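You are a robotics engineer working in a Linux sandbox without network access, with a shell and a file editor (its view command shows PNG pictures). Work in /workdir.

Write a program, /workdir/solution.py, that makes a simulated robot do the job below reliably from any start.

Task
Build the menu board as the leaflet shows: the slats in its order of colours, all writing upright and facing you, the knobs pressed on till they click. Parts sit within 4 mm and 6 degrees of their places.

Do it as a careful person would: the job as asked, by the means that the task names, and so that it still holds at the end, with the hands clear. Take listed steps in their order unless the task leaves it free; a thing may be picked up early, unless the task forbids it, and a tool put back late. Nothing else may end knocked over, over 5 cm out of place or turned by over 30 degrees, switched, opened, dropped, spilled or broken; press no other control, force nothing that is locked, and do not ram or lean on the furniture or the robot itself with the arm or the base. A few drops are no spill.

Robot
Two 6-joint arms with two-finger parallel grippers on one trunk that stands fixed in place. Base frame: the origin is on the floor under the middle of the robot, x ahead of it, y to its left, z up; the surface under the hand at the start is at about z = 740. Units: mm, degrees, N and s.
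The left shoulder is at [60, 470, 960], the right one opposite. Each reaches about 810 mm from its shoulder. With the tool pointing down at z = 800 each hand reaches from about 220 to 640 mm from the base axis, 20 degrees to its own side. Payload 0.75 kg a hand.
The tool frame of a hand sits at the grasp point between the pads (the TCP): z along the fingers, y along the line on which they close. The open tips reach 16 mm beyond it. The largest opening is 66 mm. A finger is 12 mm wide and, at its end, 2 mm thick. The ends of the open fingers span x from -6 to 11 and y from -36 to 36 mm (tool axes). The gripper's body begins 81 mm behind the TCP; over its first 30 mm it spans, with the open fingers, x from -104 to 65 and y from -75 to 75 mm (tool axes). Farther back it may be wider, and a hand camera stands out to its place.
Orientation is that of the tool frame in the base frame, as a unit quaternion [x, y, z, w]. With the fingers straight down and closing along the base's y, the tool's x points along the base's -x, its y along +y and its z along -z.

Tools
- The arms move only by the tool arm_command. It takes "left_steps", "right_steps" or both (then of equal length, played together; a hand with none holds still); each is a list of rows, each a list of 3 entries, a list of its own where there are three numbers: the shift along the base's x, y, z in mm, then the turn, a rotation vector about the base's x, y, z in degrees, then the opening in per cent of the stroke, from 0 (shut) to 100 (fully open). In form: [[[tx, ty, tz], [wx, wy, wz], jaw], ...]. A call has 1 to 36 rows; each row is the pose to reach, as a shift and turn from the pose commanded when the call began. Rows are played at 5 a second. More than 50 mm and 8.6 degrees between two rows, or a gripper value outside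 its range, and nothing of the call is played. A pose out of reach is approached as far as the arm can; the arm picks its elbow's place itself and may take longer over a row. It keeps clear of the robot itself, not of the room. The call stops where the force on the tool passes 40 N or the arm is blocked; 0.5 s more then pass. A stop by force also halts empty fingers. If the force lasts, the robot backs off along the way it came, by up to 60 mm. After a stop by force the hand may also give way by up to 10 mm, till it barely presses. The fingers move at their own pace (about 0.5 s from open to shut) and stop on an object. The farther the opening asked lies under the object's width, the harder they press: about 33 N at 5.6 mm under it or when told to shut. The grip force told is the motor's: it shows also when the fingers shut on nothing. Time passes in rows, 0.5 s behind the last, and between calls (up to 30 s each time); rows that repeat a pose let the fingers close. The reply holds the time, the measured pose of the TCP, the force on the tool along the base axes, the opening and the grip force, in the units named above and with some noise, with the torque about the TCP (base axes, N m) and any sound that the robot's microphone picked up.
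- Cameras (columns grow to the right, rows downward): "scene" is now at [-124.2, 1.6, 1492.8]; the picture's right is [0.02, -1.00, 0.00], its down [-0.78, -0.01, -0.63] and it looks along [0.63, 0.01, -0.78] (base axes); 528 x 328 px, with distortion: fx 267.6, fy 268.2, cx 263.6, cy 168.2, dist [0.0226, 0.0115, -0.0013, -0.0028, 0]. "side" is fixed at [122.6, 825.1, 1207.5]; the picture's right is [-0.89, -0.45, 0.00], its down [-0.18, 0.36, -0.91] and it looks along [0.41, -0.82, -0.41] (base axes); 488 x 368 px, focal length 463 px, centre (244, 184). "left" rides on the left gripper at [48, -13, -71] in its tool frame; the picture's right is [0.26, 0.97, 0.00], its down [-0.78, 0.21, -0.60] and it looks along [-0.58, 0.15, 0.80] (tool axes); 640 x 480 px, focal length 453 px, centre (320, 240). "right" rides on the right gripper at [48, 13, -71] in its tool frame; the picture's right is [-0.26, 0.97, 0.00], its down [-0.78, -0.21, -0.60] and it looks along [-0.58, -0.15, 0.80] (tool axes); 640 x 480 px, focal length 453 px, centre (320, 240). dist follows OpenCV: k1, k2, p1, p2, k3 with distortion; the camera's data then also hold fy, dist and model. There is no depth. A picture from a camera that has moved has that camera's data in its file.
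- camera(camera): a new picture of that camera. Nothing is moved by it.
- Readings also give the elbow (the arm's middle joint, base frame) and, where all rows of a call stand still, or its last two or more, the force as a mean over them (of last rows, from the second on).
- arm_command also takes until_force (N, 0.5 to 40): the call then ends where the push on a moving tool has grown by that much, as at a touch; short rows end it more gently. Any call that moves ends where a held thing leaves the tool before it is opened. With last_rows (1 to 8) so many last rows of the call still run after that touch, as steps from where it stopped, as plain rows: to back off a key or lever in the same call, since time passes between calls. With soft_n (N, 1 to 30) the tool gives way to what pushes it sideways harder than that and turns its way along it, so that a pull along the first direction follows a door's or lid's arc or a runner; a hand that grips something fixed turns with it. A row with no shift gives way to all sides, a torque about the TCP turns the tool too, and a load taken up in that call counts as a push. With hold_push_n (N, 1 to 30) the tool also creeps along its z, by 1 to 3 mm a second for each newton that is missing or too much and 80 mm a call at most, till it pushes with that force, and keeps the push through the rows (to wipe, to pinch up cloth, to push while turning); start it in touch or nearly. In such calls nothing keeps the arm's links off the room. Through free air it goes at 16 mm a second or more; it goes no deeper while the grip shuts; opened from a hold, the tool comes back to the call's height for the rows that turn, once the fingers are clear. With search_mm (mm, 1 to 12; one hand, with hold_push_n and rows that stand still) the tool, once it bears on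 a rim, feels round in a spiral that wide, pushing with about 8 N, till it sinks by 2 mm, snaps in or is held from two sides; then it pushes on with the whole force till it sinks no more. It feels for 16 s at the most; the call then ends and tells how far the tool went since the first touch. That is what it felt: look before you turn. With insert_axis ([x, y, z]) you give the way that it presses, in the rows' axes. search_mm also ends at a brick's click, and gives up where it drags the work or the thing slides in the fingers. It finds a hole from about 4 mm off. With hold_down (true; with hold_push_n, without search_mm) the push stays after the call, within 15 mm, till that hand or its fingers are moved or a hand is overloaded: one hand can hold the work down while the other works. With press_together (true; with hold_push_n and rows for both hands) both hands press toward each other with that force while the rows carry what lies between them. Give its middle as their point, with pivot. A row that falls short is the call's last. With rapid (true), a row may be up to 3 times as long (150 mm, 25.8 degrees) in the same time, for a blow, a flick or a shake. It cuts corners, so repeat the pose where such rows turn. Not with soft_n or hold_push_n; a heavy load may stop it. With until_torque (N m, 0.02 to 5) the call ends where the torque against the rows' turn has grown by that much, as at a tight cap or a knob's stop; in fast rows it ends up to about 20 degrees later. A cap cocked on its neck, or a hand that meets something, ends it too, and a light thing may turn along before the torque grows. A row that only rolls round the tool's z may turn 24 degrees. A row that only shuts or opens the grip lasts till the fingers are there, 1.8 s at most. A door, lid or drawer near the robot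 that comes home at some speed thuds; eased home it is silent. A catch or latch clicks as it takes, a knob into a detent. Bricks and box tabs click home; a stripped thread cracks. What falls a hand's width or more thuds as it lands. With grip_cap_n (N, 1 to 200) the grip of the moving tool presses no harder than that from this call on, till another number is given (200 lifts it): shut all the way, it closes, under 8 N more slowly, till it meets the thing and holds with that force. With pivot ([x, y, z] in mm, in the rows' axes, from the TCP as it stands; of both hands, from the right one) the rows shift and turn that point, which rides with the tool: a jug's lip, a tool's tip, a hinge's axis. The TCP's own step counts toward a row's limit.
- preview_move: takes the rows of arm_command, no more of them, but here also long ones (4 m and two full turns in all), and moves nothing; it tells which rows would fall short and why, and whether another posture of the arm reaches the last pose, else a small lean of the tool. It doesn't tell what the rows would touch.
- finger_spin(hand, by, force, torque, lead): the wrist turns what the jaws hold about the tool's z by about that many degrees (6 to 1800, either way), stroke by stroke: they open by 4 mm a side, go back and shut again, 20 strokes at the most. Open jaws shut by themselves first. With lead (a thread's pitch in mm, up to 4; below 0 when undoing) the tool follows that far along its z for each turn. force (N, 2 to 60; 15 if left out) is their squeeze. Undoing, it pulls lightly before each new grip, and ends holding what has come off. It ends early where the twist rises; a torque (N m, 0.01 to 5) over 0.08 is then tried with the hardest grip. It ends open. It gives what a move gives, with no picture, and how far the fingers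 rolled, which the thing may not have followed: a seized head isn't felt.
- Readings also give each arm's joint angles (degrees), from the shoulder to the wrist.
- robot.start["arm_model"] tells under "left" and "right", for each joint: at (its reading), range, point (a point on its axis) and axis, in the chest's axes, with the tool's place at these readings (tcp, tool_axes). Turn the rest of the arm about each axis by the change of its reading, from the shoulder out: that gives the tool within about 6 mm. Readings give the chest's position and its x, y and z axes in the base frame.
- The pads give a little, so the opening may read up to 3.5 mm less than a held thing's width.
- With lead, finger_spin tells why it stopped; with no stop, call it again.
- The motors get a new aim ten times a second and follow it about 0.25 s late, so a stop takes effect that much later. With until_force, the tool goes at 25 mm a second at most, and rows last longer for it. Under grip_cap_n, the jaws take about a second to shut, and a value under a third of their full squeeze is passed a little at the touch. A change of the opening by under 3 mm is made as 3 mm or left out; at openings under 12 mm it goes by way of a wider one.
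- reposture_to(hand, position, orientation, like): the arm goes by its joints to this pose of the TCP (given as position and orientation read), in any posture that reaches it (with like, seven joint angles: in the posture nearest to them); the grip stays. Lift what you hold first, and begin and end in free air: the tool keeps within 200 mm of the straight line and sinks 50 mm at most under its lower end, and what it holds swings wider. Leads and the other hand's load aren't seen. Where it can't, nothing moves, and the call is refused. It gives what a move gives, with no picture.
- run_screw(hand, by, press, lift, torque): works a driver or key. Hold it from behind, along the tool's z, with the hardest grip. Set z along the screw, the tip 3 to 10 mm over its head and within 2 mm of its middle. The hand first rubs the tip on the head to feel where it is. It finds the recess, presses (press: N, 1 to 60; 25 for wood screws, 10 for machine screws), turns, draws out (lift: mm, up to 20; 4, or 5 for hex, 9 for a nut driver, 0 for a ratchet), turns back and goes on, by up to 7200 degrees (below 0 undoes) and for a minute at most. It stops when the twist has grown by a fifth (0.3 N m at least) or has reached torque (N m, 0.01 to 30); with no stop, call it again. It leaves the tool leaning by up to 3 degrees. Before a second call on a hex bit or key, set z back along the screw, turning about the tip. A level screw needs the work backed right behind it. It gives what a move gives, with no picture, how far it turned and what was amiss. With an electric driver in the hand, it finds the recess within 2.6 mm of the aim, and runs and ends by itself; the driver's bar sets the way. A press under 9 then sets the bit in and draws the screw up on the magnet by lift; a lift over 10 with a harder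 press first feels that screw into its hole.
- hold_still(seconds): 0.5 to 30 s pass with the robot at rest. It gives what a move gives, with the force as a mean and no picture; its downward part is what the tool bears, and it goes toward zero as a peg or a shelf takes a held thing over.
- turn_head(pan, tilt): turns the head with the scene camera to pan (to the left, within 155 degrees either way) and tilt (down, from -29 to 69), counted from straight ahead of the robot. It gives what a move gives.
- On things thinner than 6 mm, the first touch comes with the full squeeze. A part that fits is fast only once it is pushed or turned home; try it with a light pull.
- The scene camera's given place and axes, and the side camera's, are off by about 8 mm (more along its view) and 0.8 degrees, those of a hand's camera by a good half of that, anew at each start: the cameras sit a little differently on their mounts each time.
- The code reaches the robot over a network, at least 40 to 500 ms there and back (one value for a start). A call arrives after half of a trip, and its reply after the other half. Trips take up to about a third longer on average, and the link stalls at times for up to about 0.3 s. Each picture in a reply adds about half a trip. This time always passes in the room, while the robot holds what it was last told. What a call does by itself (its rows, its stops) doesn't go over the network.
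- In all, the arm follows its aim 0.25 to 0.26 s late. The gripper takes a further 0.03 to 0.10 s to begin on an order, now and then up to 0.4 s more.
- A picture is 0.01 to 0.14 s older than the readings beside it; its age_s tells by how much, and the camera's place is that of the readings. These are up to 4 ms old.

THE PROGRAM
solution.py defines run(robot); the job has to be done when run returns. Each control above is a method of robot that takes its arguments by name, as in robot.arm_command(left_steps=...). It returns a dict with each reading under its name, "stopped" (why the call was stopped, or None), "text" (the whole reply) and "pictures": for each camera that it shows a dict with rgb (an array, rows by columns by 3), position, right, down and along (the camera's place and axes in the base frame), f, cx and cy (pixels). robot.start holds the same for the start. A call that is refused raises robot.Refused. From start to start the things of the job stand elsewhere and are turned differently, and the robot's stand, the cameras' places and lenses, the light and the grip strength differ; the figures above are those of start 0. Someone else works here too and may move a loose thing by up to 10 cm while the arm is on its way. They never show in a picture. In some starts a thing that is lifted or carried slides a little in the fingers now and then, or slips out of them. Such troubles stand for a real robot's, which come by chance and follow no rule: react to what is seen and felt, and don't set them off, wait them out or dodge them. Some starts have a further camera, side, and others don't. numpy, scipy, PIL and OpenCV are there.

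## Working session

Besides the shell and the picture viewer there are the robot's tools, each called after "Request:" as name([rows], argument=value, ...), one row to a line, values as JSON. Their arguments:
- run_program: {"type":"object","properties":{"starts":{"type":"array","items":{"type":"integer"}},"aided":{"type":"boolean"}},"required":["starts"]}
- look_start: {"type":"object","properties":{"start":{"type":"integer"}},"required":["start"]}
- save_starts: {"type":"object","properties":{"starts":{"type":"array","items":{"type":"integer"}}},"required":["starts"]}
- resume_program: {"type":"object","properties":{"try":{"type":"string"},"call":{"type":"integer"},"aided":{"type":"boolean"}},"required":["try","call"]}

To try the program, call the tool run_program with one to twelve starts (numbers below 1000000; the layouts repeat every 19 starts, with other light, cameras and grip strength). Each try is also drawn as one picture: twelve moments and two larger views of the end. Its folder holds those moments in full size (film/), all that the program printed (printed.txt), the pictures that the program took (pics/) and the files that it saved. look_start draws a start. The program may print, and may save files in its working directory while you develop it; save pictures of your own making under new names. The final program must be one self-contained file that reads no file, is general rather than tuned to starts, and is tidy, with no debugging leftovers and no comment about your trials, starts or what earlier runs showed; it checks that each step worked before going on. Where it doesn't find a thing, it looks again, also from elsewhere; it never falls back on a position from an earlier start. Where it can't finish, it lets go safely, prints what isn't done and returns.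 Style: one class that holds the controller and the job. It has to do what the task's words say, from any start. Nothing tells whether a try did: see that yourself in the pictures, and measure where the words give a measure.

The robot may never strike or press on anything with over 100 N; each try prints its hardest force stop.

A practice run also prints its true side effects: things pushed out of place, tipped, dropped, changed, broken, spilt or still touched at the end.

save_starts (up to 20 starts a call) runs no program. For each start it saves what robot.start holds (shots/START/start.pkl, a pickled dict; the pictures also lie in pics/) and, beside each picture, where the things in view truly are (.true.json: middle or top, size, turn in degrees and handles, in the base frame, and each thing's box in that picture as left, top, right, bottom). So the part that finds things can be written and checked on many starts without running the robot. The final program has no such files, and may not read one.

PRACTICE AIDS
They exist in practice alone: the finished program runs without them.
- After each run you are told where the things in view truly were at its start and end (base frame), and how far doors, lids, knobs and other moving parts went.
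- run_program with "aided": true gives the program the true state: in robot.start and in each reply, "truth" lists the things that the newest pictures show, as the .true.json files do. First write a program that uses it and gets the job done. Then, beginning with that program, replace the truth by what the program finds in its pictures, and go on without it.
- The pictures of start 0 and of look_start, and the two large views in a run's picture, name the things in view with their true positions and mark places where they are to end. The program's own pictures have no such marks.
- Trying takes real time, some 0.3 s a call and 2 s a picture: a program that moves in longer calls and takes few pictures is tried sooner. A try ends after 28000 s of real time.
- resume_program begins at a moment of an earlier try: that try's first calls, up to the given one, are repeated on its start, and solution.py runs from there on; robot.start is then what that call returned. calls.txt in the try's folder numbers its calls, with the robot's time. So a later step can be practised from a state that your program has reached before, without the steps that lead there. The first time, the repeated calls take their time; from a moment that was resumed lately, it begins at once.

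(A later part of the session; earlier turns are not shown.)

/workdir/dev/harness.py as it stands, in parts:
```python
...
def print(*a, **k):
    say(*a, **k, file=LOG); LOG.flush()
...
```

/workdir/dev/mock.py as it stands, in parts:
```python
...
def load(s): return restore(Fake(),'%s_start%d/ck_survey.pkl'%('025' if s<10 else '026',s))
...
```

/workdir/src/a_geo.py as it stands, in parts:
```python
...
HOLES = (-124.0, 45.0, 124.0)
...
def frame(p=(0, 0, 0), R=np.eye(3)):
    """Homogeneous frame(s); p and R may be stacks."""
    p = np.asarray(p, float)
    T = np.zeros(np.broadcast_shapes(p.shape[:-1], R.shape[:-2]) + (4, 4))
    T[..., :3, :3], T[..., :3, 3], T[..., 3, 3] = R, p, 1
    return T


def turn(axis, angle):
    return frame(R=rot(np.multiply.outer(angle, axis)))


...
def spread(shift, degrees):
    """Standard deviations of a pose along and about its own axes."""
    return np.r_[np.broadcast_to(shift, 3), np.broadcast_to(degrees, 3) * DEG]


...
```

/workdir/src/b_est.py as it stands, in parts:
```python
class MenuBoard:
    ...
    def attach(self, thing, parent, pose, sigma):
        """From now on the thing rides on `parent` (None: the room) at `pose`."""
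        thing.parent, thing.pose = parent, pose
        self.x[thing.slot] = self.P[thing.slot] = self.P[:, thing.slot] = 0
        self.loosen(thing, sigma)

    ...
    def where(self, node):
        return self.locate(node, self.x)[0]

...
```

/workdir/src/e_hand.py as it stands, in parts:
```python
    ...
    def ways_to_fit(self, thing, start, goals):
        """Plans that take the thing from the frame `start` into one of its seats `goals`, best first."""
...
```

View /tmp/a.png

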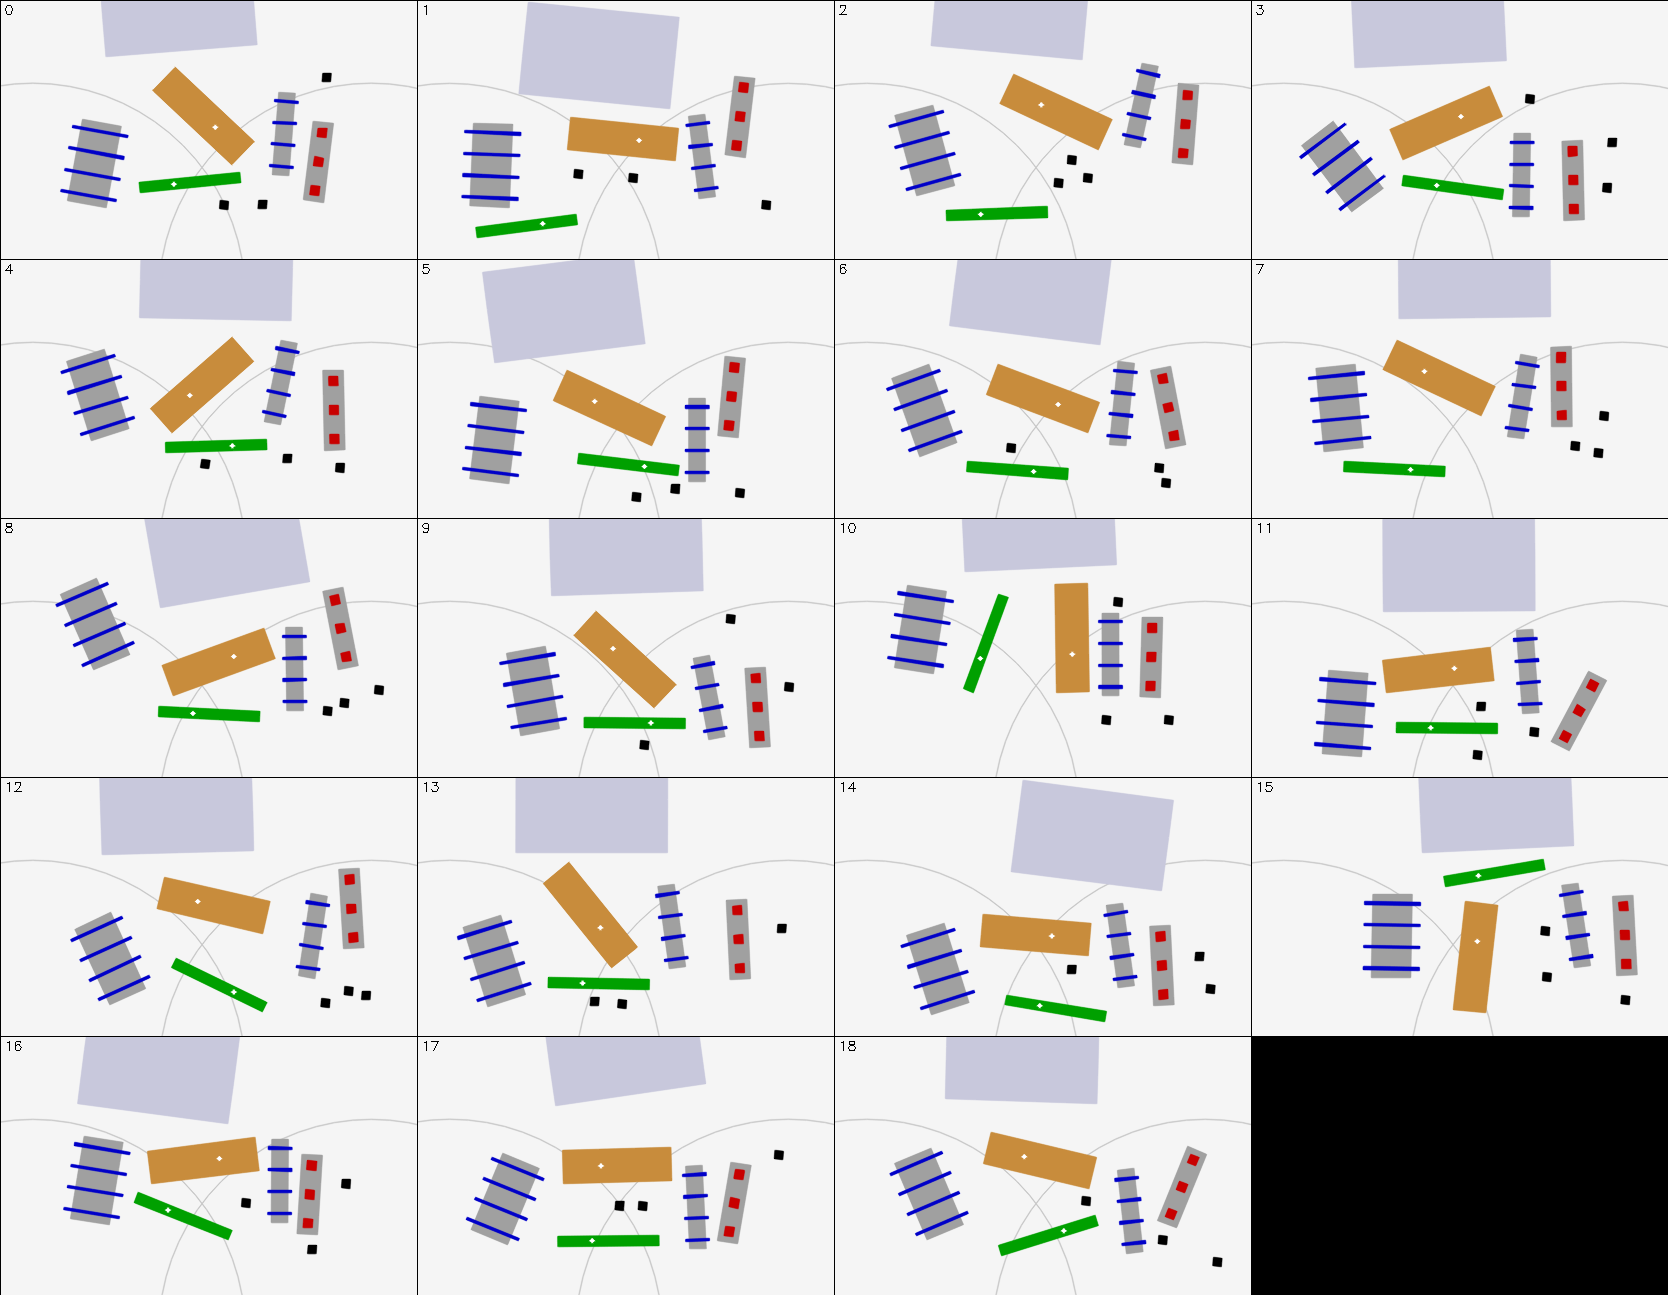

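```bash
cd /workdir/dev; cat > t26.py <<'E'
exec(open('mock.py').read())
def site(x,y): return frame((x,y,755))@turn(Z,-np.pi/2)
def trial(m,F):
    m.attach(m.foot,None,F,spread(0,0));out=[]
    m.things=[t for t in m.things if t.kind not in('rail','knob')]
    steps=[(t,[frame((x,0,88))@turn(Z,a) for a in(0,np.pi)]) for t,x in zip(m.posts,HOLES)]
    for level,c in enumerate(m.order):
        for k,x in(('dish',-39.5),('price',84.5)): steps.append((next(t for t in m.slats if t.kind==k and t.paint==c),[frame((x,0,31+32*level))]))
    for t,places in steps:
        P=m.ways_to_fit(t,m.where(t),[F@p for p in places]);out.append(P[0].cost if P else 999)
        m.attach(t,m.foot,places[0],spread(0,0))
    return np.array(out)
for s in map(int,sys.argv[1:]):
    print('layout',s);t0=time.time()
    for x in (480,450,420,390,360,330,300):
        row=[]
        for y in (80,40,0,-40,-80):
            o=trial(load(s),site(x,y));row.append('%4.0f%-12s'%(o[o<999].mean(),''.join('PPPdpdpdpdp'[i] for i in np.flatnonzero(o==999))))
        print(x,''.join(row))
    print(time.time()-t0)
E
python3 t26.py 8 > /tmp/o1 & python3 t26.py 15 >/tmp/o2; wait; cat /tmp/o1 /tmp/o2
```

```text
layout 8
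480   19PP            15PP            16P             16P             21P           
450   16PP            12PP            12P             14P             18P           
420   13PP            12P             11P             12P             14P           
390   11PP            11P             10P             10P             13P           
360   12P             10P             10P              9P             12P           
330   11P             10P             10P              9P              9P           
300   11P             10P             10P              9P              9P           
124.9203953742981
layout 15
480   20Pdd           14Pdd           15              15              19            
450   14Pdd           11Pdd           11              13              15            
420   12Pdd           11dd            10              10              12            
390   14dd            12dd            10               9              11            
360   12dd            10dd             9               9              10            
330   11d             10d              9               9               8            
300   10d              9d              8               8               8            
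171.23011994361877
```

```bash
cd /workdir; cat runs/020_start14/log.txt runs/020_start14/printed.txt 2>/dev/null | cut -c1-420; cat runs/019_start14/log.txt | cut -c1-260 | tail -22
```

```text
q [ 43.23  31.77  64.71  -1.96  83.41 -43.39] cmd-read [-0.32  0.02  0.47] [ 0.38 -0.18  0.15]
0 e [0.45 1.94 1.09] a [ 0.39 -0.42  0.01] cmd-read [-0.57 -1.59 -3.43] [-0.01  0.24  0.14] dq [-0.15 -0.11  0.84  0.16 -0.56 -0.29] [2.4, 2.5, 12.3] [-0.14, 0.06, -0.05] 21.3 [([431.0, -127.0, 939.0], -94.0, 3)] [([442.0, -4.0, 755.0], -95.0, 0)]
1 e [0.21 1.66 1.08] a [ 0.79 -0.67  0.1 ] cmd-read [-0.63 -2.84 -7.33] [-0.64  0.74  0.04] dq [-0.2   0.45  0.64  0.04 -0.12 -0.24] [0.7, 0.7, 14.6] [-0.05, 0.02, -0.07] 21.3 [([431.0, -128.0, 939.0], -94.0, 3)] [([442.0, -4.0, 755.0], -95.0, 0)]
2 e [-0.02  0.93  0.98] a [ 0.71 -0.58  0.1 ] cmd-read [ -0.59  -3.46 -11.23] [-1.04  1.05 -0.02] dq [-0.23  0.89  0.66 -0.04 -0.07 -0.2 ] [-0.5, -1.0, 16.7] [0.01, 0.0, -0.06] 21.3 [([431.0, -128.0, 939.0], -94.0, 2)] [([442.0, -4.0, 755.0], -95.0, 0)]
3 e [0.07 0.91 0.89] a [ 0.71 -0.58  0.1 ] cmd-read [ -0.68  -4.2  -15.13] [-1.47  1.41 -0.08] dq [-0.25  1.33  0.66 -0.11  0.03 -0.16] [0.5, 1.0, 17.4] [-0.01, 0.05, -0.06] 21.3 [([431.0, -128.0, 939.0], -94.0, 2)] [([442.0, -4.0, 755.0], -95.0, 0)]
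4 e [0.37 0.8  0.9 ] a [ 0.71 -0.58  0.1 ] cmd-read [ -1.04  -4.83 -19.13] [-1.89  1.76 -0.14] dq [-0.25  1.75  0.72 -0.19  0.1  -0.09] [0.4, 0.3, 19.8] [-0.06, 0.01, -0.07] 21.3 [([431.0, -128.0, 939.0], -94.0, 2)] [([442.0, -4.0, 755.0], -95.0, 0)]
5 e [1.02 1.1  0.92] a [ 0.87 -0.75  0.1 ] cmd-read [ -1.94  -5.77 -23.13] [-2.48  2.28 -0.2 ] dq [-0.23  2.23  0.69 -0.26  0.44  0.  ] [0.4, 0.3, 22.7] [0.04, 0.11, -0.05] 21.3 [([432.0, -128.0, 939.0], -94.0, 2)] [([442.0, -4.0, 755.0], -95.0, 0)]
   [404 arm_command] heard: snap
6 e [ 0.1   0.11 -0.1 ] a [ 0.48 -0.34  0.09] cmd-read [ -1.95  -5.75 -26.13] [-2.61  2.31 -0.25] dq [-0.2   2.45  0.9  -0.33  0.11  0.1 ] [-3.3, -3.2, 23.5] [0.07, 0.04, 0.04] 21.3 [([431.0, -129.0, 938.0], -94.0, 1)] [([442.0, -4.0, 755.0], -95.0, 0)]
7 e [ 1.49  0.78 -0.41] a [ 0.55 -0.74  0.1 ] cmd-read [ -3.33  -6.54 -29.83] [-2.96  2.92 -0.32] dq [-0.22  2.81  1.02 -0.17  0.34  0.12] [-4.1, -2.4, 26.6] [0.1, -0.1, 0.02] 21.3 [([432.0, -129.0, 938.0], -94.0, 1)] [([442.0, -4.0, 755.0], -95.0, 0)]
8 e [-0.15 -0.02 -7.26] a [-0.24  0.25 -0.01] cmd-read [ -3.12  -6.56 -27.03] [-2.51  2.37 -0.27] dq [-0.22  2.25  1.45 -0.21 -0.25  0.09] [-2.5, -1.7, 23.8] [0.12, -0.02, -0.01] 20.0 [([431.0, -129.0, 938.0], -94.0, 0)] [([442.0, -4.0, 755.0], -95.0, 0)]
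9 e [ 1.27  1.31 -7.61] a [ 0.16 -0.17  0.  ] cmd-read [ -4.3   -7.85 -30.63] [-2.76  2.64 -0.28] dq [-0.23  2.32  2.02 -0.22 -0.52  0.1 ] [1.3, 2.1, 33.1] [-0.12, 0.28, 0.08] 20.0 [([432.0, -128.0, 938.0], -94.0, 0)] [([442.0, -4.0, 755.0], -95.0, 0)]
10 e [ 0.92  1.12 -7.67] a [ 0.39 -0.42  0.01] cmd-read [ -4.92  -8.69 -34.53] [-3.09  2.99 -0.28] dq [-0.26  2.67  2.19 -0.22 -0.56  0.09] [2.3, 3.9, 36.3] [-0.28, 0.52, 0.02] 19.7 [([432.0, -128.0, 938.0], -94.0, 0)] [([442.0, -4.0, 755.0], -95.0, 0)]
   [414 arm_command] stops so far: 1, the hardest at 40 N | stopped in row 3 (right hand): the force on the tool passed its limit at 40 N (the readings are from after the stop); the commanded pose is now the measured one
the right arm was stopped: stopped in row 3 (right hand): the force on the tool passed its limit at 40 N (the readings are from after the stop); the commanded pose is now the measured one
  look 415 right  [('rail', 50, 52), ('knob', 0, 26)]
  feel 280 True steps 8 [0. 0.] [ 0.15 -0.07 -6.95] [ 0.08  0.03 -0.  ] [2.0, 1.9, 1.9]
  down [0.29 0.4  5.15] [0.0, 0.4, 1.1]
  after (np.float64(41.0), np.int64(43), np.True_) [434.9 -87.5 850.1] yaw -95.2 tilt 0.2 [([435.0, -88.0, 849.0], -95.0, 0)] [([442.0, -4.0, 755.0], -95.0, 0)]
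CHECKPOINT level2 call 286
dish 286 left cost 5 low 0 [-5.5  0.  19.4] yaw -0.0 tilt 165.0 0.0s
  feel 311 True steps 9 [0. 0.] [ 0.66 -0.79 -6.3 ] [-0.03 -0.32  0.12] [3.7, -3.6, 0.4]
  down [ 0.98 -0.04 -0.27] [0.7, -0.4, 1.4]
  after (np.float64(70.0), np.int64(75), np.True_) [446.6  35.5 882.2] yaw -95.2 tilt 0.1 [([446.0, 34.0, 881.0], -95.0, 0)] [([442.0, -4.0, 755.0], -95.0, 0)]
price 317 right cost 0 low 0 [ 3.9  0.  20.2] yaw 180.0 tilt 175.0 0.0s
  feel 339 True steps 6 [0. 0.] [ 0.37 -0.23 -5.96] [0.08 0.02 0.01] [2.7, 1.9, 1.1]
  down [-0.68  1.08 -1.36] [1.6, 0.8, 4.8]
  after (np.float64(51.0), np.int64(55), np.True_) [435.4 -87.6 882. ] yaw -95.3 tilt 0.3 [([435.0, -87.0, 881.0], -95.0, 0)] [([442.0, -4.0, 755.0], -95.0, 0)]
CHECKPOINT level3 call 345
rail 345 right cost 32 low 0 [ 6.2  0.  10.4] yaw 180.0 tilt 160.0 0.1s
  feel 363 True steps 4 [0. 0.] [ 0.72 -0.03 -7.12] [-0.04 -0.21  1.3 ] [4.2, 4.1, 0.7]
  down [-1.25  2.52  0.63] [3.6, 4.4, 7.9]
  after (np.float64(47.0), np.int64(49), np.True_) [442.7  -4.1 912.3] yaw -95.2 tilt 0.1 [([442.0, -5.0, 912.0], -95.0, 0)] [([442.0, -4.0, 755.0], -95.0, 0)]
CHECKPOINT rail call 369
knob 369 right cost 0 low 0 [-3.  0. 13.] yaw -0.0 tilt 180.0 0.2s
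  feel 389 True steps 5 [0. 0.] [ 0.24 -0.06 -3.6 ] [ 0.1  -1.22  0.02] [3.8, 3.8, 0.9]
  down [-1.68  0.41  1.12] [2.2, 1.2, 10.2]
CHECKPOINT knob call 391
```

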